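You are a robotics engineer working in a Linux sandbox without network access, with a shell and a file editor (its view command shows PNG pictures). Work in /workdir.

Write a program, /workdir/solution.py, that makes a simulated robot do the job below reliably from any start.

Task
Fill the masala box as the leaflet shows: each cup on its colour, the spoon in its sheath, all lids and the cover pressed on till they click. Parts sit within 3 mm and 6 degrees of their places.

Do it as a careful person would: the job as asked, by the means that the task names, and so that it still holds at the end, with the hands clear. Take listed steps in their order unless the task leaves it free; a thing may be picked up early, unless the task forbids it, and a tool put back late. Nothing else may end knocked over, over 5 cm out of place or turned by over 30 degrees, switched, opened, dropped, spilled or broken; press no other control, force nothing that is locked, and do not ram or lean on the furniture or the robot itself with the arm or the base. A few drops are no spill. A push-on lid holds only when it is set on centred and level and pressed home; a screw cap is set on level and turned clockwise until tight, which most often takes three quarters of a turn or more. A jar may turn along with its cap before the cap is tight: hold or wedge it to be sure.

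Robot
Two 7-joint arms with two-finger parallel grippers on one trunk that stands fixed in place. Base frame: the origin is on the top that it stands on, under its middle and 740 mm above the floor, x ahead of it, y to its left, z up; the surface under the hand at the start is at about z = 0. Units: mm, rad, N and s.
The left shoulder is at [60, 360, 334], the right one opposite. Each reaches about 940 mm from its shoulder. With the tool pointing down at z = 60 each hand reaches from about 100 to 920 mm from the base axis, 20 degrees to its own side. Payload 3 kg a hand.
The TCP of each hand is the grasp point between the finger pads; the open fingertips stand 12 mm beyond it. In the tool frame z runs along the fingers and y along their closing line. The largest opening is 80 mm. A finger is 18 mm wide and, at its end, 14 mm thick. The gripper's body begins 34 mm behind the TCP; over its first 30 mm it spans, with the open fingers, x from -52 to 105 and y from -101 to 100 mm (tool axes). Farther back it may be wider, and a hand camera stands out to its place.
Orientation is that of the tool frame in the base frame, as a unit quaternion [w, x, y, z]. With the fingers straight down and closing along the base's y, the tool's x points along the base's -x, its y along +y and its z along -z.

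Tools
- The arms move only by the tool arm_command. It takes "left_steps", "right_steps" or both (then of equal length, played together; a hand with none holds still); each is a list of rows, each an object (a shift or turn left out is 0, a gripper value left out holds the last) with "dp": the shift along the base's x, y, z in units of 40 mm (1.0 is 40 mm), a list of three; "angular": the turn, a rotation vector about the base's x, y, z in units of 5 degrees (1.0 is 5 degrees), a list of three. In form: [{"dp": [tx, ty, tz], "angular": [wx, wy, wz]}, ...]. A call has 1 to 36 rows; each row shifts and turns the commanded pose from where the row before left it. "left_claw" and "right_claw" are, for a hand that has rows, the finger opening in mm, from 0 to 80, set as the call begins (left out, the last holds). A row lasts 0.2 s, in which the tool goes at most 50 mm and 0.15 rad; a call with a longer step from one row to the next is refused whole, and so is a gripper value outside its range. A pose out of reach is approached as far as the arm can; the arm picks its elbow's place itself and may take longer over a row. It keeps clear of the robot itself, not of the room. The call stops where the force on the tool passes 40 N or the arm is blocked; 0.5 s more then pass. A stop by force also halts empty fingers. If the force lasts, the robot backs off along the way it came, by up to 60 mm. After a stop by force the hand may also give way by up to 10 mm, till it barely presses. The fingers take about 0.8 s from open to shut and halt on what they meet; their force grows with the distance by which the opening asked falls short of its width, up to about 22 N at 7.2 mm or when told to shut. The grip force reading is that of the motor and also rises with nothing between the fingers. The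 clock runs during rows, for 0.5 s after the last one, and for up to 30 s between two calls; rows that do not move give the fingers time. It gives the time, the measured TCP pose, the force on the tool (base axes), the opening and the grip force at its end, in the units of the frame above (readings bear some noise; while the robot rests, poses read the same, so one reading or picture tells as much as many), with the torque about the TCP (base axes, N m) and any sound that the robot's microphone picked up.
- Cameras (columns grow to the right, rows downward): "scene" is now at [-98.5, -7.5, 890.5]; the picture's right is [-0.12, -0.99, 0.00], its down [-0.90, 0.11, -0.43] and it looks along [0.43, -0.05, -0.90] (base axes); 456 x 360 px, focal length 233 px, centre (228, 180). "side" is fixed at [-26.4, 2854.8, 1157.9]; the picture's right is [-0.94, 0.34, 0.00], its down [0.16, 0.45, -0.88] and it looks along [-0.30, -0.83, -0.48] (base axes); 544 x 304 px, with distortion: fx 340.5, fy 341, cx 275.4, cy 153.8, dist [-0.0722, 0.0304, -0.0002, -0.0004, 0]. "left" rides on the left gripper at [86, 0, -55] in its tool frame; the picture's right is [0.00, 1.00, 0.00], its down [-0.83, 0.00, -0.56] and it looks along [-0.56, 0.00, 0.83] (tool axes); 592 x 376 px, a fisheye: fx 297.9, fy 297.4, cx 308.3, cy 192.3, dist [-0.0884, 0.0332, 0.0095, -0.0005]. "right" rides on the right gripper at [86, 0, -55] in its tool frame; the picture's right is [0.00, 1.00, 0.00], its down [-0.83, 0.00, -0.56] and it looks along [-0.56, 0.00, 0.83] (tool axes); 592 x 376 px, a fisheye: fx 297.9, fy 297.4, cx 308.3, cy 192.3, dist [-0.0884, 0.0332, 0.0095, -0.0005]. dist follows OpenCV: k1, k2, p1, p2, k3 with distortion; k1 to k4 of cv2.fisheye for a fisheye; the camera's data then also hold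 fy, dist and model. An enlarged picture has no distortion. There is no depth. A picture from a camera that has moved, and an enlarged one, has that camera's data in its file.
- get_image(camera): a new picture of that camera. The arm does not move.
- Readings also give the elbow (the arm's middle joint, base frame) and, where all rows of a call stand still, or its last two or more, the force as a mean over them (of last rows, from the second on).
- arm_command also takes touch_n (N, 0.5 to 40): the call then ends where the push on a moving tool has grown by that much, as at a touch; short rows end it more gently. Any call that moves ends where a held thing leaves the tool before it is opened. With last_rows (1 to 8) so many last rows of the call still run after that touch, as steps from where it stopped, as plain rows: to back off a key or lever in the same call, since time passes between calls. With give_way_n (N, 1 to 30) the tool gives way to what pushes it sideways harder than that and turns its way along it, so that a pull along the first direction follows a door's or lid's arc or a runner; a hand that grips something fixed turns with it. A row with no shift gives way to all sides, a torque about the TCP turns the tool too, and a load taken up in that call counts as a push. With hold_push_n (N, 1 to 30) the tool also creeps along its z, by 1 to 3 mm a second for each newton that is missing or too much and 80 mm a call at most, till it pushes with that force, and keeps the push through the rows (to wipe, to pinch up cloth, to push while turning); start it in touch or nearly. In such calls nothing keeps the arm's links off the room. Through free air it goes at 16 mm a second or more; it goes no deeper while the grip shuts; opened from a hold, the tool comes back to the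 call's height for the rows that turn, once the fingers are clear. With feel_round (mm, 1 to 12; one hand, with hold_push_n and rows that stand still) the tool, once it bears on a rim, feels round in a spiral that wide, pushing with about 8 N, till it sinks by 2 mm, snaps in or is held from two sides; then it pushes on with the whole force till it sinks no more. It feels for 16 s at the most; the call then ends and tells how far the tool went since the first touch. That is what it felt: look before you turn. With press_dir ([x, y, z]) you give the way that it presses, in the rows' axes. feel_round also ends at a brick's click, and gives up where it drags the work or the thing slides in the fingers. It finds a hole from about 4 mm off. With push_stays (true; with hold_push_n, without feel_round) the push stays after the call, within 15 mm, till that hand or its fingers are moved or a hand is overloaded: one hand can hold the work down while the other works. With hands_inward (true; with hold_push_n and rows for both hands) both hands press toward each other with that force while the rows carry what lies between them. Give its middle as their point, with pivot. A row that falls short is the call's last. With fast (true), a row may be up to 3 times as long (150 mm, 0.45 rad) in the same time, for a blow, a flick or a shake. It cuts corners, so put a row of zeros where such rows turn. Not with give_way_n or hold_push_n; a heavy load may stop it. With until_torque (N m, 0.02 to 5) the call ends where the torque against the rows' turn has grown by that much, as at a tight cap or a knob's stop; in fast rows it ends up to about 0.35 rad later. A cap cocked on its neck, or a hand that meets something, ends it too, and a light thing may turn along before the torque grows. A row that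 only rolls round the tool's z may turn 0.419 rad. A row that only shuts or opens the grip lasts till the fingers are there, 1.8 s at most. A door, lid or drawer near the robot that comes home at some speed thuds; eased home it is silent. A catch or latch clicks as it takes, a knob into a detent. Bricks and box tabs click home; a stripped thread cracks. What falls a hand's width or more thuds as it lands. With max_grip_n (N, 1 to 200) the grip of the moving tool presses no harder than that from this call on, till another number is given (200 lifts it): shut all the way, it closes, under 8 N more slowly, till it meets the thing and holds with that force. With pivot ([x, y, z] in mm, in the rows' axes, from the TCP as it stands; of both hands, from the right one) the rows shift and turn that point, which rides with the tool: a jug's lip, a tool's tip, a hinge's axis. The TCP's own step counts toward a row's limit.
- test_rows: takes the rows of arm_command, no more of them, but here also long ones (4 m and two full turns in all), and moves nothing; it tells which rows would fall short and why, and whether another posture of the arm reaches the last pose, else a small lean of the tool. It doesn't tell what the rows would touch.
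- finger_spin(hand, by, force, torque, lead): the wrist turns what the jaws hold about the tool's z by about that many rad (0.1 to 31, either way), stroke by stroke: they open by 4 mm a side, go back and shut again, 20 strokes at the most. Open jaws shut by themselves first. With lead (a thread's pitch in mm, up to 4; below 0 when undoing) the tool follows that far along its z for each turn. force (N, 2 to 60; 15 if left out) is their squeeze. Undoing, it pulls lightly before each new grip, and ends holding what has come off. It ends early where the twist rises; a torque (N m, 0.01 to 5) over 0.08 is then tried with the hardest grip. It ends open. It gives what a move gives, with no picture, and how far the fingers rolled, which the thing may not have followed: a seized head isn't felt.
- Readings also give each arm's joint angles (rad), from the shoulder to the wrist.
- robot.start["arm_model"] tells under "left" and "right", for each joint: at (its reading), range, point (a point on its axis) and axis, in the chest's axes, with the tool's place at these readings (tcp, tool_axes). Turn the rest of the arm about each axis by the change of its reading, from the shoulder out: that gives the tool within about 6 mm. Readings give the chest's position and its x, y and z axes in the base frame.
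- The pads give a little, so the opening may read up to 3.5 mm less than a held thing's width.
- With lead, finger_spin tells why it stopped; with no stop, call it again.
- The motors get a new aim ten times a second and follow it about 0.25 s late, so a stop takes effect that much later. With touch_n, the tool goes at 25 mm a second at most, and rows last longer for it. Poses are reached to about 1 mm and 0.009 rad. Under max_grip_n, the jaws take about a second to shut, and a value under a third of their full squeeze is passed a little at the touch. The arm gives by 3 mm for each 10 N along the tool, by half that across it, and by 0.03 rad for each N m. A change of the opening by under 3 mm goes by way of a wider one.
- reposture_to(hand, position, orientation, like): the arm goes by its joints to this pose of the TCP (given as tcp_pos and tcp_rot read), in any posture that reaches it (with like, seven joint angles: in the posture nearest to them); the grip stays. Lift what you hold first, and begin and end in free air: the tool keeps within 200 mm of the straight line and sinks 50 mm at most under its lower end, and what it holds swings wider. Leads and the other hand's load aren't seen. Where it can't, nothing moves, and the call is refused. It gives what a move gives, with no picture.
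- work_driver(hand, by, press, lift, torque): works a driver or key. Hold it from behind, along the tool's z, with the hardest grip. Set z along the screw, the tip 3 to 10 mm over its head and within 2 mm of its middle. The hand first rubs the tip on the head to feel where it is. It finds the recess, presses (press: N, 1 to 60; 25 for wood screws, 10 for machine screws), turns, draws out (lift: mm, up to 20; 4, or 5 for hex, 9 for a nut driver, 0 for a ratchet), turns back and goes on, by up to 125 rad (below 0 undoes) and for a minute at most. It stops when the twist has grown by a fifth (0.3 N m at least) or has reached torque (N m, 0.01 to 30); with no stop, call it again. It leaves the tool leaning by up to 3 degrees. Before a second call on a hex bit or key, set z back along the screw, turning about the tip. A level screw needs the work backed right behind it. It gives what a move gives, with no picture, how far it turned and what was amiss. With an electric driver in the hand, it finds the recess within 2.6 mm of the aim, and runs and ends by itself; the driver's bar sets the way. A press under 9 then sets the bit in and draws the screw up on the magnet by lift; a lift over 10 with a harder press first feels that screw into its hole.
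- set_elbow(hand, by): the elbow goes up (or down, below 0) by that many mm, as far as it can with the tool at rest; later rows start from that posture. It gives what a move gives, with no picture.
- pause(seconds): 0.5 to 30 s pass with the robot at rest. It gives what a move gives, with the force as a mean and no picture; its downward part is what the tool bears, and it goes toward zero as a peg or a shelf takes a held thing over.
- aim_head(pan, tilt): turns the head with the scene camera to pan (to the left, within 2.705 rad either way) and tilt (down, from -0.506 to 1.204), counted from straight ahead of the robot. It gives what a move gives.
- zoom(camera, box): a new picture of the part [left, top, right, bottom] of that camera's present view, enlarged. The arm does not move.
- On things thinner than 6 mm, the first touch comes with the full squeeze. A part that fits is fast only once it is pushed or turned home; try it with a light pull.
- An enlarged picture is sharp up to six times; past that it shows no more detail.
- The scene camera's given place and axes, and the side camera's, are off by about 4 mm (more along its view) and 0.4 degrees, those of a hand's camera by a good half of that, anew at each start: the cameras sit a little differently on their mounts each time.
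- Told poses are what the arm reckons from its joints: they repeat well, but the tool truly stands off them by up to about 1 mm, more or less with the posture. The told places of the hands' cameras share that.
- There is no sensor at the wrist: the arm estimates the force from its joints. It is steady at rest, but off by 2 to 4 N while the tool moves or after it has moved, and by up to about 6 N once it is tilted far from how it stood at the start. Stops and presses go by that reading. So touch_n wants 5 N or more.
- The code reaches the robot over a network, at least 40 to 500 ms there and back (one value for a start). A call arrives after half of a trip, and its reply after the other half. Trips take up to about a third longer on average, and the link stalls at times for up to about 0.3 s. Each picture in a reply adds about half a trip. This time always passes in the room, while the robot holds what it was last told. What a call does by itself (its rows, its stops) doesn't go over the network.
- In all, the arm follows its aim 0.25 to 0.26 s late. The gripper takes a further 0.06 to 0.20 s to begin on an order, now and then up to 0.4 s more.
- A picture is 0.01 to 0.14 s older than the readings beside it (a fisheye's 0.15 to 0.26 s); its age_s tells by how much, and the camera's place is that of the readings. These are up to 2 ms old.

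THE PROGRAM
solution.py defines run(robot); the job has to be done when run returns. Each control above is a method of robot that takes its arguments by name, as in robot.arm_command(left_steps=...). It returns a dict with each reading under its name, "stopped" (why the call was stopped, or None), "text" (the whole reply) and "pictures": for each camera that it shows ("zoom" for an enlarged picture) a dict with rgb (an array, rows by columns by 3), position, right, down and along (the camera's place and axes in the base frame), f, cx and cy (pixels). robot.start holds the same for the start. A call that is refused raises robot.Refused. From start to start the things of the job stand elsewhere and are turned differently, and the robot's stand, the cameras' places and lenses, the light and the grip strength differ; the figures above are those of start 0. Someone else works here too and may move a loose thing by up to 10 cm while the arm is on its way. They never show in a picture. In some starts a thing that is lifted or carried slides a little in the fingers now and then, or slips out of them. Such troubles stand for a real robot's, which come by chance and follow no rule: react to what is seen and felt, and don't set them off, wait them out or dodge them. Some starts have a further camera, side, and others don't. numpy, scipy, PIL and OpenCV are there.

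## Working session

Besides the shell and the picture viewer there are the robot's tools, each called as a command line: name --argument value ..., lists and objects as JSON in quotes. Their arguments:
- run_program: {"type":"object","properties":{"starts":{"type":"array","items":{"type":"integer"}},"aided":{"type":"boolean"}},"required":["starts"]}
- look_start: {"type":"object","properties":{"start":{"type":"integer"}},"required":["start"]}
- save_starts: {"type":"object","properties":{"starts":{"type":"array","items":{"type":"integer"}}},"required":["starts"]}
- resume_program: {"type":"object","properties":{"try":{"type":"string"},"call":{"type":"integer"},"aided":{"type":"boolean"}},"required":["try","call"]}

Start 0 reads:
time: 0.0
left_tcp_pos: [505.6, 426.1, 291.9]
left_tcp_rot: [0.0, -0.002, 1.0, -0.001]
left_wrist_force: [0.0, 0.0, 0.0]
left_moment: [0.0, 0.0, 0.0]
left_width: 79.9
left_grip_force: 0.2
left_joint angles: [-0.162, -0.243, 0.014, 2.449, 0.007, 0.935, -0.148]
left_elbow: [64.0, 359.9, 661.1]
right_tcp_pos: [566.7, -19.9, 351.8]
right_tcp_rot: [0.001, 0.0, 1.0, 0.0]
right_wrist_force: [0.0, 0.0, 0.0]
right_moment: [0.0, 0.0, 0.0]
right_width: 79.9
right_grip_force: 0.1
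right_joint angles: [0.517, 0.175, 0.08, 1.794, -0.016, 1.173, 0.602]
right_elbow: [175.0, -287.0, 630.9]
chest position: [-0.1, 0.2, 334.0]
chest axes: [[1.0, 0.0, 0.0], [0.0, 1.0, 0.0], [0.0, 0.0, 1.0]]
head pan, tilt: [-0.12, 1.124]
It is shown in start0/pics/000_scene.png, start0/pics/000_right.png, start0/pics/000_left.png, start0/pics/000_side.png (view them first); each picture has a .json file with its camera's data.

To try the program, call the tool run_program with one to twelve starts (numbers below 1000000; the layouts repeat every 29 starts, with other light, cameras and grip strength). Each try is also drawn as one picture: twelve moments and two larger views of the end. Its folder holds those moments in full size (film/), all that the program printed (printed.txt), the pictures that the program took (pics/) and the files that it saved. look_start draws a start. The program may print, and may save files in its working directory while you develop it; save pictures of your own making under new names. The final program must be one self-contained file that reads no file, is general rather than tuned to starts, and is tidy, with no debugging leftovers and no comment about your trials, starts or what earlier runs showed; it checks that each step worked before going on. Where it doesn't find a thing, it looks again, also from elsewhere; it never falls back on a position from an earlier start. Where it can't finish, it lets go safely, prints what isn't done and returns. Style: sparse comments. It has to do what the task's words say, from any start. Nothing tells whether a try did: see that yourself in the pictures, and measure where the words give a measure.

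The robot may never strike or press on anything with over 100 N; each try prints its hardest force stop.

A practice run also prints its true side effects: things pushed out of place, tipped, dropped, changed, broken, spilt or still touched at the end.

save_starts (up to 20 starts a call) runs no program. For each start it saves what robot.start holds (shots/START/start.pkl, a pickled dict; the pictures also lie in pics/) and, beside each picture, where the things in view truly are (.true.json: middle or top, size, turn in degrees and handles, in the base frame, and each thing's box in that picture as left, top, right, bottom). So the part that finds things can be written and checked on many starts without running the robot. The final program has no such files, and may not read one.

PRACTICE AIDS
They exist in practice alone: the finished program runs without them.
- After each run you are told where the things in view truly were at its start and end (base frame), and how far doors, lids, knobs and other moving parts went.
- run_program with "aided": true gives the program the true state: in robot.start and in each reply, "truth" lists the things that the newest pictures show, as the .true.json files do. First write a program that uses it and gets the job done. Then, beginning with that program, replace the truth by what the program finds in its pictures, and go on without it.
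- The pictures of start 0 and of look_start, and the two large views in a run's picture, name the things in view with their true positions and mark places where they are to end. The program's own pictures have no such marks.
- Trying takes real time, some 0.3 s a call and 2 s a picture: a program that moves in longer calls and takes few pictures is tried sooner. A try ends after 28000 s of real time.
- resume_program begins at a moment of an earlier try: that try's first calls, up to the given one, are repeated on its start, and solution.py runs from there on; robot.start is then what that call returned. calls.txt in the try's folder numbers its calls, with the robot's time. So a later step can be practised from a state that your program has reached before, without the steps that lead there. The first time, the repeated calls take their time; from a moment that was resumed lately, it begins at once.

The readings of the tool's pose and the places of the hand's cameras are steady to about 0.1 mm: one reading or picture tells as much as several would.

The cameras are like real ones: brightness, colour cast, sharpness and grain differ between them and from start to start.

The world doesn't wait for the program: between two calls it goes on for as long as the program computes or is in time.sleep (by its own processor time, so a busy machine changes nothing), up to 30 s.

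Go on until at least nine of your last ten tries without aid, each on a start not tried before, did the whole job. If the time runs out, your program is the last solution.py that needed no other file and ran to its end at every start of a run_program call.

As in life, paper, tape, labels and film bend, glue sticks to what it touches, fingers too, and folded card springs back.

```bash
cd /workdir; ls -laR . | head -50; cat start0/pics/*.json | head -150; nproc; free -g; python3 -c "import cv2, scipy, numpy; print(cv2.__version__, scipy.__version__, numpy.__version__)"
```

```text
.:
total 16
drwxr-xr-x  4 agent agent 4096 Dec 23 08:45 .
drwxr-xr-x 22 root  root  4096 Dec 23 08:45 ..
drwxr-xr-x  2 agent agent 4096 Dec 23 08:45 pics
drwxr-xr-x  3 agent agent 4096 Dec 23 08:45 start0

./pics:
total 8
drwxr-xr-x 2 agent agent 4096 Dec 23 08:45 .
drwxr-xr-x 4 agent agent 4096 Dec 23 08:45 ..

./start0:
total 12
drwxr-xr-x 3 agent agent 4096 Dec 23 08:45 .
drwxr-xr-x 4 agent agent 4096 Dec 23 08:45 ..
drwxr-xr-x 2 agent agent 4096 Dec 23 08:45 pics

./start0/pics:
total 1164
drwxr-xr-x 2 agent agent   4096 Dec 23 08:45 .
drwxr-xr-x 3 agent agent   4096 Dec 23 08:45 ..
-rw-r--r-- 1 agent agent    270 Jan  1  1970 000_left.json
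-rw-r--r-- 1 agent agent 301773 Jan  1  1970 000_left.png
-rw-r--r-- 1 agent agent    270 Jan  1  1970 000_right.json
-rw-r--r-- 1 agent agent 315103 Jan  1  1970 000_right.png
-rw-r--r-- 1 agent agent    194 Jan  1  1970 000_scene.json
-rw-r--r-- 1 agent agent 259890 Jan  1  1970 000_scene.png
-rw-r--r-- 1 agent agent    277 Jan  1  1970 000_side.json
-rw-r--r-- 1 agent agent 286612 Jan  1  1970 000_side.png
{"position": [419.9, 426.3, 347.0], "right": [-0.003, 1.0, -0.0035], "down": [0.8266, 0.0045, 0.5628], "along": [0.5628, -0.0012, -0.8266], "f": 297.9, "cx": 308.3, "cy": 192.3, "fy": 297.4, "dist": [-0.0884, 0.0332, 0.0095, -0.0005], "model": "fisheye", "age_s": 0.218}{"position": [481.3, -20.6, 406.2], "right": [0.001, 1.0, -0.0007], "down": [0.8258, -0.0004, 0.5641], "along": [0.5641, -0.0011, -0.8258], "f": 297.9, "cx": 308.3, "cy": 192.3, "fy": 297.4, "dist": [-0.0884, 0.0332, 0.0095, -0.0005], "model": "fisheye", "age_s": 0.215}{"position": [-98.5, -7.5, 890.5], "right": [-0.1202, -0.9928, 0.0], "down": [-0.8954, 0.1084, -0.432], "along": [0.4288, -0.0519, -0.9019], "f": 233.2, "cx": 228.0, "cy": 180.0, "age_s": 0.023}{"position": [-26.4, 2854.8, 1157.9], "right": [-0.9418, 0.3361, 0.0], "down": [0.1606, 0.4499, -0.8785], "along": [-0.2953, -0.8274, -0.4777], "f": 340.5, "cx": 275.4, "cy": 153.8, "fy": 341.0, "dist": [-0.0722, 0.0304, -0.0002, -0.0004, 0], "model": "radial", "age_s": 0.026}2
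               total        used        free      shared  buff/cache   available
Mem:               3           0           3           0           0           3
Swap:              0           0           0
4.12.0 1.16.1 2.3.5
```

View /workdir/start0/pics/000_scene.png

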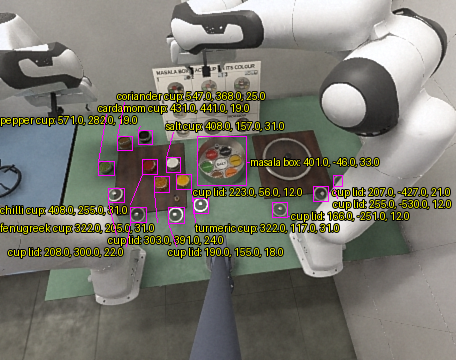

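View /workdir/start0/pics/000_right.png

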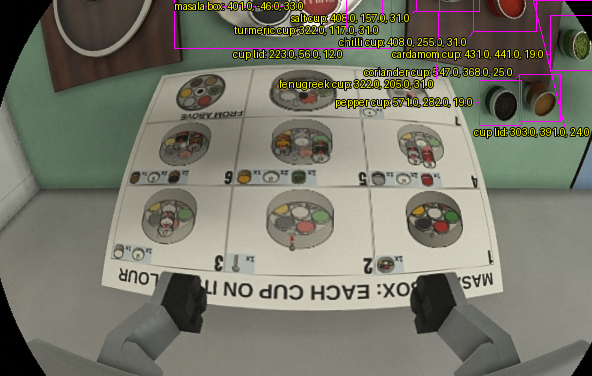

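View /workdir/start0/pics/000_left.png

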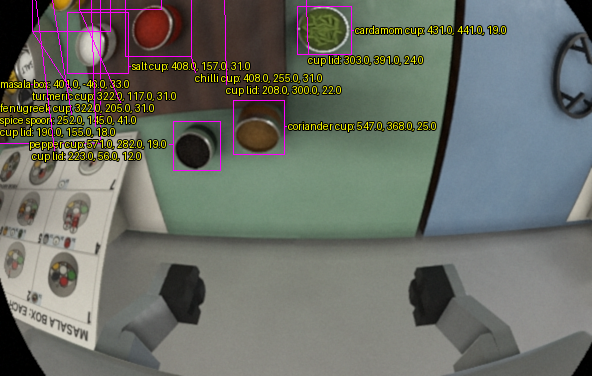

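View /workdir/start0/pics/000_side.png

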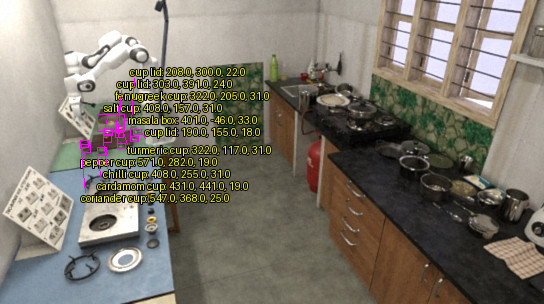

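save_starts --starts '[0,1,2,3,4,5,6,7,8,9,10,11,12,13,14]'

```text
shots/0: start.pkl, pics/000_scene.true.json, pics/000_right.true.json, pics/000_left.true.json, pics/000_side.true.json
shots/1: start.pkl, pics/000_scene.true.json, pics/000_right.true.json, pics/000_left.true.json, pics/000_side.true.json
shots/2: start.pkl, pics/000_scene.true.json, pics/000_right.true.json, pics/000_left.true.json, pics/000_side.true.json
shots/3: start.pkl, pics/000_scene.true.json, pics/000_right.true.json, pics/000_left.true.json, pics/000_side.true.json
shots/4: start.pkl, pics/000_scene.true.json, pics/000_right.true.json, pics/000_left.true.json, pics/000_side.true.json
shots/5: start.pkl, pics/000_scene.true.json, pics/000_right.true.json, pics/000_left.true.json, pics/000_side.true.json
shots/6: start.pkl, pics/000_scene.true.json, pics/000_right.true.json, pics/000_left.true.json, pics/000_side.true.json
shots/7: start.pkl, pics/000_scene.true.json, pics/000_right.true.json, pics/000_left.true.json, pics/000_side.true.json
shots/8: start.pkl, pics/000_scene.true.json, pics/000_right.true.json, pics/000_left.true.json, pics/000_side.true.json
shots/9: start.pkl, pics/000_scene.true.json, pics/000_right.true.json, pics/000_left.true.json, pics/000_side.true.json
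shots/10: start.pkl, pics/000_scene.true.json, pics/000_right.true.json, pics/000_left.true.json, pics/000_side.true.json
shots/11: start.pkl, pics/000_scene.true.json, pics/000_right.true.json, pics/000_left.true.json, pics/000_side.true.json
shots/12: start.pkl, pics/000_scene.true.json, pics/000_right.true.json, pics/000_left.true.json, pics/000_side.true.json
shots/13: start.pkl, pics/000_scene.true.json, pics/000_right.true.json, pics/000_left.true.json, pics/000_side.true.json
shots/14: start.pkl, pics/000_scene.true.json, pics/000_right.true.json, pics/000_left.true.json, pics/000_side.true.json
```

```bash
cd /workdir; ls -R shots/0; cat shots/0/pics/000_scene.true.json; echo; cat shots/0/pics/000_left.true.json; echo; python3 -c "
import pickle
d=pickle.load(open('shots/0/start.pkl','rb'))
for k,v in d.items():
    if k=='pictures':
        for c,p in v.items(): print(c,{a:(b.shape if a=='rgb' else b) for a,b in p.items()})
    else: print(k,repr(v))
"
```

```text
shots/0:
pics
start.pkl

shots/0/pics:
000_left.json
000_left.png
000_left.true.json
000_right.json
000_right.png
000_right.true.json
000_scene.json
000_scene.png
000_scene.true.json
000_side.json
000_side.png
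000_side.true.json
{"time_s": 0.0, "things": [{"name": "masala box", "centre": [401.0, -46.0, 33.0], "size": [201.0, 201.0, 66.0], "yaw": -82.0, "tilt": 0, "foot_top_z": [0.0, 66.0], "box": [197, 136, 246, 185]}, {"name": "salt cup", "centre": [408.0, 157.0, 31.0], "size": [53.0, 53.0, 37.0], "yaw": 142.0, "tilt": 0, "foot_top_z": [12.0, 49.0], "box": [166, 157, 180, 172]}, {"name": "turmeric cup", "centre": [322.0, 117.0, 31.0], "size": [53.0, 53.0, 37.0], "yaw": -161.0, "tilt": 0, "foot_top_z": [12.0, 49.0], "box": [176, 174, 191, 189]}, {"name": "pepper cup", "centre": [571.0, 282.0, 19.0], "size": [53.0, 53.0, 37.0], "yaw": 77.0, "tilt": 0, "foot_top_z": [0.0, 37.0], "box": [138, 130, 152, 144]}, {"name": "chilli cup", "centre": [408.0, 255.0, 31.0], "size": [53.0, 53.0, 37.0], "yaw": -90.0, "tilt": 0, "foot_top_z": [12.0, 49.0], "box": [142, 159, 157, 174]}, {"name": "cardamom cup", "centre": [431.0, 441.0, 19.0], "size": [53.0, 53.0, 37.0], "yaw": -64.0, "tilt": 0, "foot_top_z": [0.0, 37.0], "box": [98, 161, 114, 175]}, {"name": "coriander cup", "centre": [547.0, 368.0, 25.0], "size": [53.0, 53.0, 37.0], "yaw": 149.0, "tilt": 18, "foot_top_z": [-4.0, 54.0], "box": [117, 136, 132, 150]}, {"name": "fenugreek cup", "centre": [322.0, 205.0, 31.0], "size": [53.0, 53.0, 37.0], "yaw": 83.0, "tilt": 0, "foot_top_z": [12.0, 49.0], "box": [154, 176, 169, 192]}, {"name": "spice spoon", "centre": [252.0, 145.0, 41.0], "size": [17.0, 8.0, 58.0], "yaw": -90.0, "tilt": 0, "foot_top_z": [12.0, 70.0]}, {"name": "cup lid", "centre": [303.0, 391.0, 24.0], "size": [59.0, 59.0, 24.0], "yaw": 31.0, "tilt": 0, "foot_top_z": [12.0, 36.0], "box": [108, 188, 124, 202]}, {"name": "cup lid", "centre": [190.0, 155.0, 18.0], "size": [59.0, 59.0, 24.0], "yaw": 155.0, "tilt": 13, "foot_top_z": [-2.0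, 39.0], "box": [168, 207, 184, 223]}, {"name": "cup lid", "centre": [223.0, 56.0, 12.0], "size": [59.0, 59.0, 24.0], "yaw": -164.0, "tilt": 0, "foot_top_z": [0.0, 24.0], "box": [193, 198, 208, 213]}, {"name": "cup lid", "centre": [208.0, 300.0, 22.0], "size": [59.0, 59.0, 24.0], "yaw": 88.0, "tilt": 20, "foot_top_z": [0.0, 43.0], "box": [130, 207, 146, 222]}, {"name": "cup lid", "centre": [207.0, -427.0, 21.0], "size": [59.0, 59.0, 24.0], "yaw": -1.0, "tilt": 20, "foot_top_z": [0.0, 43.0], "box": [313, 186, 328, 201]}, {"name": "cup lid", "centre": [255.0, -530.0, 12.0], "size": [59.0, 59.0, 24.0], "yaw": -88.0, "tilt": 0, "foot_top_z": [0.0, 24.0], "box": [333, 175, 342, 186]}, {"name": "cup lid", "centre": [166.0, -251.0, 12.0], "size": [59.0, 59.0, 24.0], "yaw": 110.0, "tilt": 0, "foot_top_z": [0.0, 24.0], "box": [272, 202, 287, 217]}]}
{"time_s": 0.0, "things": [{"name": "masala box", "centre": [401.0, -46.0, 33.0], "size": [201.0, 201.0, 66.0], "yaw": -82.0, "tilt": 0, "foot_top_z": [0.0, 66.0], "box": [-14, -32, 100, 143]}, {"name": "salt cup", "centre": [408.0, 157.0, 31.0], "size": [53.0, 53.0, 37.0], "yaw": 142.0, "tilt": 0, "foot_top_z": [12.0, 49.0], "box": [67, 12, 128, 73]}, {"name": "turmeric cup", "centre": [322.0, 117.0, 31.0], "size": [53.0, 53.0, 37.0], "yaw": -161.0, "tilt": 0, "foot_top_z": [12.0, 49.0], "box": [32, -50, 110, 31]}, {"name": "pepper cup", "centre": [571.0, 282.0, 19.0], "size": [53.0, 53.0, 37.0], "yaw": 77.0, "tilt": 0, "foot_top_z": [0.0, 37.0], "box": [173, 121, 220, 170]}, {"name": "chilli cup", "centre": [408.0, 255.0, 31.0], "size": [53.0, 53.0, 37.0], "yaw": -90.0, "tilt": 0, "foot_top_z": [12.0, 49.0], "box": [125, -4, 191, 56]}, {"name": "cardamom cup", "centre": [431.0, 441.0, 19.0], "size": [53.0, 53.0, 37.0], "yaw": -64.0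, "tilt": 0, "foot_top_z": [0.0, 37.0], "box": [297, 6, 351, 54]}, {"name": "coriander cup", "centre": [547.0, 368.0, 25.0], "size": [53.0, 53.0, 37.0], "yaw": 149.0, "tilt": 18, "foot_top_z": [-4.0, 54.0], "box": [233, 100, 284, 154]}, {"name": "fenugreek cup", "centre": [322.0, 205.0, 31.0], "size": [53.0, 53.0, 37.0], "yaw": 83.0, "tilt": 0, "foot_top_z": [12.0, 49.0], "box": [79, -68, 161, 9]}, {"name": "spice spoon", "centre": [252.0, 145.0, 41.0], "size": [17.0, 8.0, 58.0], "yaw": -90.0, "tilt": 0, "foot_top_z": [12.0, 70.0], "box": [45, -87, 97, -43]}, {"name": "cup lid", "centre": [303.0, 391.0, 24.0], "size": [59.0, 59.0, 24.0], "yaw": 31.0, "tilt": 0, "foot_top_z": [12.0, 36.0], "box": [243, -97, 304, -46]}, {"name": "cup lid", "centre": [190.0, 155.0, 18.0], "size": [59.0, 59.0, 24.0], "yaw": 155.0, "tilt": 13, "foot_top_z": [-2.0, 39.0], "box": [88, -90, 103, -82]}, {"name": "cup lid", "centre": [223.0, 56.0, 12.0], "size": [59.0, 59.0, 24.0], "yaw": -164.0, "tilt": 0, "foot_top_z": [0.0, 24.0], "box": [32, -78, 77, -28]}, {"name": "cup lid", "centre": [208.0, 300.0, 22.0], "size": [59.0, 59.0, 24.0], "yaw": 88.0, "tilt": 20, "foot_top_z": [0.0, 43.0], "box": [168, -124, 222, -102]}, {"name": "cup lid", "centre": [207.0, -427.0, 21.0], "size": [59.0, 59.0, 24.0], "yaw": -1.0, "tilt": 20, "foot_top_z": [0.0, 43.0]}, {"name": "cup lid", "centre": [255.0, -530.0, 12.0], "size": [59.0, 59.0, 24.0], "yaw": -88.0, "tilt": 0, "foot_top_z": [0.0, 24.0]}, {"name": "cup lid", "centre": [166.0, -251.0, 12.0], "size": [59.0, 59.0, 24.0], "yaw": 110.0, "tilt": 0, "foot_top_z": [0.0, 24.0]}]}
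stopped None
text 'time: 0.0\nleft_tcp_pos: [505.6, 426.1, 291.9]\nleft_tcp_rot: [0.0, -0.002, 1.0, -0.001]\nleft_wrist_force: [0.0, 0.0, 0.0]\nleft_moment: [0.0, 0.0, 0.0]\nleft_width: 79.9\nleft_grip_force: 0.2\nleft_joint angles: [-0.162, -0.243, 0.014, 2.449, 0.007, 0.935, -0.148]\nleft_elbow: [64.0, 359.9, 661.1]\nright_tcp_pos: [566.7, -19.9, 351.8]\nright_tcp_rot: [0.001, 0.0, 1.0, 0.0]\nright_wrist_force: [0.0, 0.0, 0.0]\nright_moment: [0.0, 0.0, 0.0]\nright_width: 79.9\nright_grip_force: 0.1\nright_joint angles: [0.517, 0.175, 0.08, 1.794, -0.016, 1.173, 0.602]\nright_elbow: [175.0, -287.0, 630.9]\nchest position: [-0.1, 0.2, 334.0]\nchest axes: [[1.0, 0.0, 0.0], [0.0, 1.0, 0.0], [0.0, 0.0, 1.0]]\nhead pan, tilt: [-0.12, 1.124]'
time 0.0
left_tcp_pos [505.6, 426.1, 291.9]
left_tcp_rot [0.0, -0.002, 1.0, -0.001]
left_wrist_force [0.0, 0.0, 0.0]
left_moment [0.0, 0.0, 0.0]
left_width 79.9
left_grip_force 0.2
left_joint angles [-0.162, -0.243, 0.014, 2.449, 0.007, 0.935, -0.148]
left_elbow [64.0, 359.9, 661.1]
right_tcp_pos [566.7, -19.9, 351.8]
right_tcp_rot [0.001, 0.0, 1.0, 0.0]
right_wrist_force [0.0, 0.0, 0.0]
right_moment [0.0, 0.0, 0.0]
right_width 79.9
right_grip_force 0.1
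right_joint angles [0.517, 0.175, 0.08, 1.794, -0.016, 1.173, 0.602]
right_elbow [175.0, -287.0, 630.9]
chest position [-0.1, 0.2, 334.0]
chest axes [[1.0, 0.0, 0.0], [0.0, 1.0, 0.0], [0.0, 0.0, 1.0]]
head pan, tilt [-0.12, 1.124]
scene {'position': array([-98.5,  -7.5, 890.5]), 'right': array([-0.1202, -0.9928,  0.    ]), 'down': array([-0.8954,  0.1084, -0.432 ]), 'along': array([ 0.4288, -0.0519, -0.9019]), 'f': 233.2, 'cx': 228.0, 'cy': 180.0, 'age_s': 0.023, 'rgb': (360, 456, 3)}
right {'position': array([481.3, -20.6, 406.2]), 'right': array([ 1.e-03,  1.e+00, -7.e-04]), 'down': array([ 8.258e-01, -4.000e-04,  5.641e-01]), 'along': array([ 0.5641, -0.0011, -0.8258]), 'f': 297.9, 'cx': 308.3, 'cy': 192.3, 'fy': 297.4, 'dist': array([-0.0884,  0.0332,  0.0095, -0.0005]), 'model': 'fisheye', 'age_s': 0.215, 'rgb': (376, 592, 3)}
left {'position': array([419.9, 426.3, 347. ]), 'right': array([-0.003 ,  1.    , -0.0035]), 'down': array([0.8266, 0.0045, 0.5628]), 'along': array([ 0.5628, -0.0012, -0.8266]), 'f': 297.9, 'cx': 308.3, 'cy': 192.3, 'fy': 297.4, 'dist': array([-0.0884,  0.0332,  0.0095, -0.0005]), 'model': 'fisheye', 'age_s': 0.218, 'rgb': (376, 592, 3)}
side {'position': array([ -26.4, 2854.8, 1157.9]), 'right': array([-0.9418,  0.3361,  0.    ]), 'down': array([ 0.1606,  0.4499, -0.8785]), 'along': array([-0.2953, -0.8274, -0.4777]), 'f': 340.5, 'cx': 275.4, 'cy': 153.8, 'fy': 341.0, 'dist': array([-0.0722,  0.0304, -0.0002, -0.0004,  0.    ]), 'model': 'radial', 'age_s': 0.026, 'rgb': (304, 544, 3)}
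arm_model {'left': {'at': [-0.16162, -0.24208, 0.01361, 2.448, 0.00628, 0.93619, -0.1487], 'range': [[-2.86234, 2.86234], [-1.72788, 1.72788], [-2.86234, 2.86234], [0.10472, 3.03687], [-2.86234, 2.86234], [-0.57596, 3.12414], [-3.64774, 2.07694]], 'point': [[60.0, 360.0, 0.0], [60.0, 360.0, 0.0], [-14.8, 347.8, 306.8], [64.4, 359.6, 326.6], [418.5, 413.1, 165.2], [418.5, 413.1, 165.2], [505.5, 426.2, 58.2]], 'axis': [[0.0, 0.0, -1.0], [-0.161, 0.987, 0.0], [0.2367, 0.0386, -0.9708], [-0.148, 0.989, 0.0033], [-0.7959, -0.121, 0.5932], [-0.1516, 0.9884, -0.0018], [0.0001, 0.0018, 1.0]], 'slides': [False, False, False, False, False, False, False], 'tcp': [505.5, 426.1, -41.8], 'tool_axes': [[-1.0, -0.0035, 0.0002], [-0.0035, 1.0, -0.0018], [-0.0001, -0.0018, -1.0]]}, 'right': {'at': [0.51662, 0.17453, 0.08029, 1.79367, -0.01518, 1.17251, 0.60179], 'range': [[-2.86234, 2.86234], [-1.72788, 1.72788], [-2.86234, 2.86234], [0.10472, 3.03687], [-2.86234, 2.86234], [-0.57596, 3.12414], [-3.64774, 2.07694]], 'point': [[60.0, -360.0, 0.0], [60.0, -360.0, 0.0], [107.7, -332.9, 311.2], [174.9, -287.1, 297.0], [493.9, -69.7, 224.6], [493.9, -69.7, 224.6], [566.5, -19.9, 117.7]], 'axis': [[0.0, 0.0, 1.0], [-0.4939, 0.8695, 0.0], [0.151, 0.0858, 0.9848], [-0.561, 0.8277, 0.0139], [0.7604, 0.5219, -0.3865], [-0.5659, 0.8245, 0.0], [0.0012, 0.0008, -1.0]], 'slides': [False, False, False, False, False, False, False], 'tcp': [566.7, -19.8, 17.7], 'tool_axes': [[-1.0, 0.0003, -0.0012], [0.0003, 1.0, 0.0008], [0.0012, 0.0008, -1.0]]}}
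```

save_starts --starts '[15,16,17,18,19,20,21,22,23,24,25,26,27,28]'

```text
shots/15: start.pkl, pics/000_scene.true.json, pics/000_right.true.json, pics/000_left.true.json, pics/000_side.true.json
shots/16: start.pkl, pics/000_scene.true.json, pics/000_right.true.json, pics/000_left.true.json, pics/000_side.true.json
shots/17: start.pkl, pics/000_scene.true.json, pics/000_right.true.json, pics/000_left.true.json, pics/000_side.true.json
shots/18: start.pkl, pics/000_scene.true.json, pics/000_right.true.json, pics/000_left.true.json, pics/000_side.true.json
shots/19: start.pkl, pics/000_scene.true.json, pics/000_right.true.json, pics/000_left.true.json, pics/000_side.true.json
shots/20: start.pkl, pics/000_scene.true.json, pics/000_right.true.json, pics/000_left.true.json, pics/000_side.true.json
shots/21: start.pkl, pics/000_scene.true.json, pics/000_right.true.json, pics/000_left.true.json, pics/000_side.true.json
shots/22: start.pkl, pics/000_scene.true.json, pics/000_right.true.json, pics/000_left.true.json, pics/000_side.true.json
shots/23: start.pkl, pics/000_scene.true.json, pics/000_right.true.json, pics/000_left.true.json, pics/000_side.true.json
shots/24: start.pkl, pics/000_scene.true.json, pics/000_right.true.json, pics/000_left.true.json, pics/000_side.true.json
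shots/25: start.pkl, pics/000_scene.true.json, pics/000_right.true.json, pics/000_left.true.json, pics/000_side.true.json
shots/26: start.pkl, pics/000_scene.true.json, pics/000_right.true.json, pics/000_left.true.json, pics/000_side.true.json
shots/27: start.pkl, pics/000_scene.true.json, pics/000_right.true.json, pics/000_left.true.json, pics/000_side.true.json
shots/28: start.pkl, pics/000_scene.true.json, pics/000_right.true.json, pics/000_left.true.json, pics/000_side.true.json
```

```bash
cd /workdir; mkdir -p dev; cat > dev/sheet.py <<'E'
import pickle,sys,cv2,numpy as np,json
ims=[]
for s in range(29):
    d=pickle.load(open(f'shots/{s}/start.pkl','rb'))
    im=d['pictures']['scene']['rgb'][40:300].copy()
    cv2.putText(im,str(s),(5,20),0,.7,(255,255,0),2)
    ims.append(im)
    print(s,list(d['pictures']),d['pictures']['scene']['position'],d['pictures']['scene']['f'],d['left_tcp_pos'],d['right_tcp_pos'],d['head pan, tilt'])
ims.append(ims[0]*0)
for k in range(2):
    cv2.imwrite(f'dev/sheet{k}.png',np.vstack([np.hstack(ims[15*k+i*3:15*k+i*3+3]) for i in range(5)])[...,::-1])
E
python3 dev/sheet.py
python3 - <<'E'
import json,glob
for s in range(29):
    seen={}
    for f in glob.glob(f'/workdir/shots/{s}/pics/*.true.json'):
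        for t in json.load(open(f))['things']:
            seen[(t['name'],tuple(t['centre']))]=t
    print('---',s,len(seen))
    print('; '.join(f"{t['name'].replace(' cup','').replace('cup ','')} {[int(x) for x in t['centre']]}"+(f" T{t['tilt']}" if t['tilt'] else '')+(f" y{t['yaw']}" if t['name'] in('masala box','spice spoon') else '') for k,t in sorted(seen.items())))
E
```

```text
0 ['scene', 'right', 'left', 'side'] [-98.5  -7.5 890.5] 233.2 [505.6, 426.1, 291.9] [566.7, -19.9, 351.8] [-0.12, 1.124]
1 ['scene', 'right', 'left', 'side'] [-97.2 -13.  892.4] 185.0 [485.0, 206.0, 311.9] [591.5, -243.9, 322.1] [-0.204, 1.094]
2 ['scene', 'right', 'left', 'side'] [-100.3  -25.2  893. ] 218.5 [628.3, 51.9, 270.4] [483.6, -466.2, 273.4] [-0.398, 1.084]
3 ['scene', 'right', 'left', 'side'] [-97.5 -10.3 891.8] 178.9 [557.8, 263.3, 324.9] [497.9, -251.8, 353.0] [-0.162, 1.103]
4 ['scene', 'right', 'left', 'side'] [-94.4 -22.5 897.6] 202.7 [518.2, 208.2, 263.8] [584.4, -259.4, 344.4] [-0.33, 1.016]
5 ['scene', 'right', 'left', 'side'] [-98.5  -9.1 890.6] 185.7 [514.7, 242.6, 257.6] [568.0, -274.2, 331.3] [-0.147, 1.121]
6 ['scene', 'right', 'left', 'side'] [-97.6 -21.1 894. ] 189.7 [563.1, -1.2, 324.6] [405.4, -535.9, 279.7] [-0.326, 1.07]
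7 ['scene', 'right', 'left', 'side'] [-9.730e+01 -1.000e-01  8.912e+02] 201.5 [471.1, 304.3, 342.5] [533.4, -73.7, 347.5] [-0.002, 1.114]
8 ['scene', 'right', 'left', 'side'] [-100.1  -18.2  891.1] 181.2 [517.9, 191.2, 308.0] [531.4, -199.2, 267.2] [-0.293, 1.115]
9 ['scene', 'right', 'left', 'side'] [-98.6 -15.3 891.7] 171.4 [613.8, 299.9, 271.0] [560.0, -216.4, 291.9] [-0.243, 1.105]
10 ['scene', 'right', 'left', 'side'] [-101.7  -22.2  890.9] 221.6 [557.6, 0.5, 249.2] [503.1, -421.2, 347.4] [-0.363, 1.119]
11 ['scene', 'right', 'left', 'side'] [-98.2  -4.8 890.6] 224.9 [454.7, 504.2, 359.3] [554.0, -78.9, 325.9] [-0.079, 1.124]
12 ['scene', 'right', 'left', 'side'] [-101.5  -20.2  890.5] 199.5 [572.8, 184.3, 339.2] [563.8, -262.7, 323.1] [-0.332, 1.126]
13 ['scene', 'right', 'left', 'side'] [-102.3  -22.5  890.4] 180.4 [617.4, 164.5, 343.1] [591.2, -314.4, 307.0] [-0.372, 1.126]
14 ['scene', 'right', 'left', 'side'] [-100.1  -19.8  891.5] 186.1 [574.6, 48.5, 350.6] [439.7, -346.7, 319.4] [-0.318, 1.108]
15 ['scene', 'right', 'left', 'side'] [-103.   -27.1  891.5] 175.8 [586.6, 25.2, 327.8] [401.3, -378.6, 345.9] [-0.443, 1.108]
16 ['scene', 'right', 'left', 'side'] [-99.5 -19.9 892. ] 179.6 [660.7, 145.5, 283.3] [571.5, -292.2, 272.0] [-0.318, 1.1]
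17 ['scene', 'right', 'left', 'side'] [-99.4 -13.3 890.6] 200.6 [526.9, 225.6, 269.7] [498.8, -250.7, 284.1] [-0.216, 1.122]
18 ['scene', 'right', 'left', 'side'] [-99.1 -33.7 898. ] 187.8 [555.0, 26.0, 346.0] [507.8, -471.7, 304.7] [-0.504, 1.011]
19 ['scene', 'right', 'left', 'side'] [-101.1  -17.6  890.1] 231.0 [600.8, 182.2, 311.3] [535.3, -266.6, 252.4] [-0.29, 1.131]
20 ['scene', 'right', 'left', 'side'] [-95.5  -2.  892.8] 195.2 [522.7, 420.7, 307.9] [554.6, -75.4, 345.7] [-0.031, 1.087]
21 ['scene', 'right', 'left', 'side'] [-97.3 -10.4 891.9] 223.5 [540.1, 278.9, 307.8] [564.0, -118.8, 298.1] [-0.166, 1.103]
22 ['scene', 'right', 'left', 'side'] [-100.   -19.2  891.5] 176.5 [638.1, 0.6, 270.3] [465.9, -504.2, 358.8] [-0.309, 1.11]
23 ['scene', 'right', 'left', 'side'] [-96.2  -5.  892.3] 189.5 [460.9, 319.3, 348.4] [558.5, -82.7, 292.7] [-0.079, 1.096]
24 ['scene', 'right', 'left', 'side'] [-97.1 -32.8 899.4] 206.6 [557.6, 50.0, 305.2] [436.9, -461.7, 359.1] [-0.48, 0.99]
25 ['scene', 'right', 'left', 'side'] [-102.7  -26.3  891.4] 224.0 [575.8, -28.1, 310.7] [407.6, -512.0, 267.4] [-0.429, 1.108]
26 ['scene', 'right', 'left', 'side'] [-99.8 -11.7 890. ] 181.5 [503.8, 206.7, 310.2] [628.4, -291.0, 302.4] [-0.192, 1.133]
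27 ['scene', 'right', 'left', 'side'] [-103.9  -21.1  888.8] 203.8 [602.5, 282.2, 258.3] [526.2, -265.8, 288.2] [-0.36, 1.152]
28 ['scene', 'right', 'left', 'side'] [-98.2 -12.2 891.4] 215.5 [492.8, 217.2, 278.8] [624.3, -175.6, 348.8] [-0.195, 1.11]
--- 0 16
cardamom [431, 441, 19]; chilli [408, 255, 31]; coriander [547, 368, 25] T18; lid [166, -251, 12]; lid [190, 155, 18] T13; lid [207, -427, 21] T20; lid [208, 300, 22] T20; lid [223, 56, 12]; lid [255, -530, 12]; lid [303, 391, 24]; fenugreek [322, 205, 31]; masala box [401, -46, 33] y-82.0; pepper [571, 282, 19]; salt [408, 157, 31]; spice spoon [252, 145, 41] y-90.0; turmeric [322, 117, 31]
--- 1 16
cardamom [480, 286, 31]; chilli [195, 23, 25] T17; coriander [173, 248, 19]; lid [218, 140, 24]; lid [221, -309, 20] T16; lid [332, 258, 24]; lid [369, 349, 12]; lid [466, 188, 24]; fenugreek [336, 35, 31]; masala box [399, -150, 33] y-101.0; masala leaflet [642, -145, 133]; pepper [363, 130, 31]; salt [578, 185, 19]; spice spoon [252, 45, 41] y-90.0; turmeric [186, -54, 19]; window cover [449, -546, 29] T6
--- 2 16
cardamom [509, 76, 31]; chilli [230, 248, 19]; coriander [465, 219, 25] T19; lid [180, -42, 12]; lid [198, -173, 12]; lid [205, -637, 21] T20; lid [205, -291, 12]; lid [252, 155, 24]; lid [264, -499, 24]; lid [454, -20, 24]; fenugreek [324, 101, 31]; masala box [363, -271, 33] y-91.0; pepper [355, 249, 19]; salt [172, 83, 19]; turmeric [345, -81, 31]; window cover [482, -617, 29] T6
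--- 3 16
cardamom [546, 176, 25] T18; chilli [441, 155, 31]; coriander [472, 270, 31]; lid [152, -261, 12]; lid [153, 233, 12]; lid [160, -550, 12]; lid [176, 37, 12]; lid [221, 345, 12]; lid [245, 204, 24]; lid [295, -616, 18] T13; fenugreek [560, 264, 19]; masala box [349, -155, 33] y-171.0; pepper [312, 320, 25] T18; salt [387, 74, 31]; spice spoon [252, 45, 41] y-90.0; turmeric [160, -97, 19]
--- 4 16
cardamom [438, 152, 31]; chilli [195, 118, 25] T16; coriander [292, 262, 31]; lid [156, -259, 12]; lid [203, -72, 12]; lid [208, 235, 22] T21; lid [260, 352, 12]; lid [285, 115, 24]; lid [401, -363, 24]; fenugreek [563, 249, 19]; masala box [397, -188, 33] y-90.0; pepper [407, 283, 31]; salt [431, 44, 31]; spice board [372, 155, 16]; turmeric [343, -1, 27] T25; window cover [389, -547, 30]
--- 5 16
cardamom [443, 341, 19]; chilli [253, 215, 31]; coriander [289, 346, 19]; lid [166, 184, 12]; lid [180, -49, 12]; lid [183, -245, 12]; lid [305, -607, 20] T16; lid [398, 243, 24]; lid [506, 242, 24]; fenugreek [358, 132, 31]; masala box [407, -167, 33] y-95.0; masala leaflet [646, -146, 133]; pepper [483, 111, 31]; salt [556, 155, 19]; turmeric [205, -158, 19]; window cover [418, -445, 30]
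--- 6 16
cardamom [545, 153, 25] T19; chilli [366, 122, 31]; coriander [329, 218, 25] T19; lid [173, -678, 12]; lid [174, -61, 12]; lid [238, -580, 24]; lid [239, -403, 22] T20; lid [246, 197, 24]; lid [388, -78, 24]; lid [402, 35, 24]; fenugreek [220, -245, 19]; masala box [372, -245, 33] y-90.0; pepper [494, -87, 31]; salt [582, 38, 19]; turmeric [425, 248, 19]; window cover [502, -592, 30] T1
--- 7 16
cardamom [334, 291, 31]; chilli [408, 255, 31]; coriander [563, 349, 19]; lid [152, 26, 12]; lid [157, -144, 12]; lid [205, 423, 18] T12; lid [239, 305, 24]; lid [296, -503, 20] T18; lid [308, 440, 12]; lid [324, 135, 24]; fenugreek [166, 105, 19]; masala box [339, -49, 33] y91.0; pepper [555, 269, 19]; salt [491, 176, 31]; spice spoon [252, 145, 41] y-90.0; turmeric [500, 12, 19]
--- 8 16
cardamom [521, 251, 31]; chilli [160, 127, 19]; coriander [171, 225, 19]; lid [171, -178, 12]; lid [218, -79, 12]; lid [242, 330, 12]; lid [377, 211, 24]; lid [443, -345, 24]; lid [493, 343, 12]; fenugreek [174, 34, 19]; masala box [391, -175, 33] y-96.0; pepper [586, 168, 19]; salt [496, -5, 26] T21; spice spoon [252, 45, 41] y-90.0; turmeric [391, 87, 31]; window cover [431, -564, 30] T6
--- 9 16
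cardamom [436, 257, 31]; chilli [572, 292, 19]; coriander [573, 204, 19]; lid [173, 288, 12]; lid [203, 139, 20] T17; lid [223, -271, 18] T12; lid [323, 50, 24]; lid [345, 355, 12]; fenugreek [188, 38, 19]; masala box [381, -124, 33] y-88.0; masala leaflet [651, -67, 133]; pepper [487, 155, 31]; salt [504, 69, 31]; spice board [372, 155, 16]; turmeric [408, 55, 31]; window cover [442, -549, 29] T6
--- 10 16
cardamom [587, 143, 19]; chilli [486, 65, 31]; coriander [330, 138, 31]; lid [155, -637, 12]; lid [161, 185, 12]; lid [166, 71, 12]; lid [188, -328, 12]; lid [302, -728, 12]; lid [333, -67, 24]; lid [384, 19, 24]; fenugreek [390, 236, 19]; masala box [372, -245, 33] y-90.0; pepper [527, 235, 19]; salt [484, -105, 26] T21; spice spoon [252, -55, 41] y-90.0; turmeric [318, 236, 19]
--- 11 16
cardamom [487, 355, 31]; chilli [294, 448, 19]; coriander [459, 446, 19]; lid [162, -247, 12]; lid [187, 147, 18] T12; lid [191, 433, 12]; lid [277, -212, 24]; lid [572, 361, 12]; lid [579, 280, 12]; fenugreek [170, 234, 19]; masala box [214, -20, 33] y-2.0; pepper [334, 371, 31]; salt [459, -37, 19]; spice spoon [252, 145, 41] y-90.0; turmeric [278, 260, 31]; window cover [436, -404, 30]
--- 12 16
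cardamom [570, 237, 19]; chilli [420, 83, 31]; coriander [429, 249, 31]; lid [174, 245, 12]; lid [189, -25, 12]; lid [200, -135, 12]; lid [246, -362, 24]; lid [329, 177, 24]; lid [399, 345, 12]; fenugreek [259, 341, 19]; masala box [401, -172, 33] y-104.0; masala leaflet [642, -145, 133]; pepper [526, 149, 31]; salt [173, 59, 19]; turmeric [412, -8, 25] T19; window cover [389, -462, 30]
--- 13 16
cardamom [483, 283, 19]; chilli [408, 105, 31]; coriander [383, 289, 19]; cover board [364, -499, 6]; lid [181, 91, 12]; lid [224, -302, 12]; lid [229, 295, 12]; lid [402, -30, 24]; lid [532, 191, 23] T24; fenugreek [200, -110, 19]; masala box [387, -192, 33] y-87.0; masala leaflet [641, -180, 133]; pepper [303, 77, 31]; salt [346, 192, 31]; turmeric [169, 0, 19]; window cover [409, -571, 30]
--- 14 16
cardamom [489, -83, 31]; chilli [283, 244, 19]; coriander [483, 138, 31]; lid [155, -454, 12]; lid [157, 179, 12]; lid [191, -354, 12]; lid [259, 136, 24]; lid [263, -740, 12]; lid [377, 151, 24]; lid [413, 240, 12]; fenugreek [545, 226, 19]; masala box [377, -273, 33] y-84.0; pepper [349, -99, 28] T28; salt [410, 44, 31]; spice spoon [252, -55, 41] y-90.0; turmeric [170, -115, 19]
--- 15 16
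cardamom [545, 147, 25] T19; chilli [463, -19, 31]; coriander [378, 75, 31]; lid [164, -488, 12]; lid [177, 194, 12]; lid [193, -46, 19] T14; lid [265, -680, 24]; lid [268, 59, 24]; lid [341, -450, 24]; lid [458, 241, 12]; fenugreek [374, -64, 31]; masala box [334, -256, 33] y15.0; pepper [324, 229, 19]; salt [562, 36, 19]; spice spoon [252, -55, 41] y-90.0; turmeric [174, 72, 19]
--- 16 16
cardamom [487, 205, 31]; chilli [324, -5, 31]; coriander [325, 221, 31]; lid [196, -219, 12]; lid [207, 243, 19] T14; lid [224, 59, 24]; lid [299, -653, 12]; lid [323, 119, 24]; lid [344, -315, 20] T17; lid [487, 291, 12]; fenugreek [583, 141, 19]; masala box [389, -159, 33] y178.0; pepper [414, 109, 31]; salt [487, 5, 31]; turmeric [208, -82, 19]; window cover [408, -475, 30]
--- 17 16
cardamom [468, 145, 31]; chilli [176, 205, 19]; coriander [265, 334, 19]; lid [192, 73, 18] T13; lid [195, -30, 12]; lid [230, -419, 24]; lid [271, -604, 20] T17; lid [375, 225, 24]; lid [398, 49, 24]; fenugreek [308, 68, 31]; masala box [366, -117, 33] y2.0; pepper [517, 341, 19]; salt [563, 196, 19]; spice spoon [252, 45, 41] y-90.0; turmeric [363, 331, 19]; window cover [412, -407, 30]
--- 18 16
cardamom [554, 142, 19]; chilli [316, 157, 31]; coriander [232, 110, 31]; lid [170, -146, 12]; lid [175, 203, 12]; lid [195, -294, 12]; lid [363, -414, 24]; lid [435, 249, 12]; lid [526, 236, 12]; fenugreek [492, 51, 31]; masala box [372, -245, 33] y-90.0; pepper [219, 19, 31]; salt [323, -101, 27] T25; spice spoon [252, -55, 41] y-90.0; turmeric [337, 50, 31]; window cover [480, -610, 29] T6
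--- 19 16
cardamom [585, 272, 19]; chilli [545, 144, 26] T20; coriander [302, 317, 19]; lid [160, 35, 12]; lid [229, -324, 24]; lid [288, -633, 12]; lid [331, 156, 24]; lid [331, 234, 24]; lid [440, 340, 12]; fenugreek [210, -94, 19]; masala box [379, -142, 33] y-91.0; masala leaflet [649, -129, 133]; pepper [390, 13, 31]; salt [489, 227, 31]; turmeric [159, 182, 19]; window cover [420, -438, 30]
--- 20 16
cardamom [238, 434, 19]; chilli [238, 226, 31]; coriander [365, 333, 31]; lid [174, -249, 12]; lid [203, 326, 20] T17; lid [265, -385, 24]; lid [300, -522, 12]; lid [375, 443, 12]; lid [412, 246, 24]; lid [494, 273, 24]; fenugreek [324, 170, 31]; masala box [294, -45, 33] y42.0; pepper [534, 434, 19]; salt [494, 169, 31]; spice spoon [252, 145, 41] y-90.0; turmeric [408, 155, 31]
--- 21 16
cardamom [566, 293, 19]; chilli [229, 149, 31]; coriander [225, 337, 19]; lid [182, -419, 12]; lid [207, -308, 19] T14; lid [213, -40, 12]; lid [261, 233, 24]; lid [401, 18, 24]; lid [440, 336, 12]; lid [570, 117, 12]; fenugreek [460, 97, 31]; masala box [400, -158, 33] y-87.0; pepper [170, 230, 19]; salt [406, 190, 31]; turmeric [580, 214, 19]; window cover [424, -494, 30]
--- 22 16
cardamom [521, 188, 31]; chilli [437, 96, 31]; coriander [576, 78, 19]; lid [166, -86, 12]; lid [185, -656, 12]; lid [211, -453, 23] T23; lid [257, 18, 24]; lid [281, 251, 12]; lid [308, -390, 21] T20; lid [329, 155, 24]; fenugreek [165, -269, 19]; masala box [372, -245, 33] y-90.0; pepper [327, -73, 31]; salt [447, -104, 26] T22; spice spoon [252, -55, 41] y-90.0; turmeric [177, 199, 19]
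--- 23 16
cardamom [571, 325, 19]; chilli [239, 440, 19]; coriander [373, 451, 19]; lid [185, -233, 18] T13; lid [207, -58, 12]; lid [252, 265, 24]; lid [265, 361, 24]; lid [266, -403, 24]; lid [329, 277, 24]; lid [415, 310, 24]; fenugreek [169, 257, 19]; masala box [390, -72, 33] y-88.0; pepper [497, 121, 31]; salt [501, 418, 25] T19; spice spoon [252, 145, 41] y-90.0; turmeric [383, 175, 31]
--- 24 16
cardamom [264, 214, 26] T22; chilli [385, 246, 19]; coriander [490, 224, 25] T16; lid [165, -121, 12]; lid [192, -231, 12]; lid [232, -699, 19] T15; lid [250, -339, 12]; lid [329, 77, 24]; lid [479, -391, 21] T21; lid [583, 149, 12]; fenugreek [199, 50, 25] T19; masala box [419, -226, 33] y81.0; pepper [580, 64, 19]; salt [465, 45, 31]; spice spoon [252, -55, 41] y-90.0; turmeric [288, -3, 31]
--- 25 16
cardamom [572, 25, 19]; chilli [526, 180, 31]; coriander [325, -43, 31]; lid [169, -652, 12]; lid [179, -292, 12]; lid [184, 179, 12]; lid [215, -134, 12]; lid [252, -402, 24]; lid [332, 233, 12]; lid [429, 247, 12]; fenugreek [284, 74, 31]; masala box [394, -231, 33] y-97.0; pepper [419, -43, 31]; salt [459, 50, 31]; turmeric [163, 8, 19]; window cover [427, -621, 30]
--- 26 16
cardamom [419, 340, 19]; chilli [161, 227, 19]; coriander [333, 243, 31]; lid [176, 35, 12]; lid [207, -343, 21] T19; lid [216, -55, 12]; lid [267, 354, 12]; lid [571, 292, 12]; fenugreek [166, 154, 19]; masala box [403, -164, 33] y-96.0; masala leaflet [642, -145, 133]; pepper [418, 181, 31]; salt [487, 21, 31]; spice spoon [252, 45, 41] y-90.0; turmeric [571, 169, 19]; window cover [418, -445, 30]
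--- 27 16
cardamom [262, 5, 31]; chilli [522, 113, 19]; coriander [120, 152, 19]; lid [147, -254, 12]; lid [180, 232, 23] T15; lid [275, 111, 24]; lid [357, 287, 12]; lid [383, -388, 24]; lid [508, 253, 12]; fenugreek [131, -117, 19]; masala box [326, -191, 33] y-93.0; masala leaflet [592, -195, 133]; pepper [269, 267, 26] T19; salt [354, 64, 31]; turmeric [113, 42, 19]; window cover [366, -589, 30]
--- 28 16
cardamom [410, -8, 26] T19; chilli [363, 111, 31]; coriander [312, 349, 19]; lid [161, 225, 12]; lid [185, 42, 12]; lid [204, -214, 12]; lid [205, -310, 22] T23; lid [221, 333, 12]; lid [270, 133, 24]; fenugreek [582, 176, 19]; masala box [372, -145, 33] y-90.0; pepper [467, 338, 19]; salt [487, 55, 31]; spice spoon [252, 45, 41] y-90.0; turmeric [327, 20, 31]; window cover [416, -420, 30]
```

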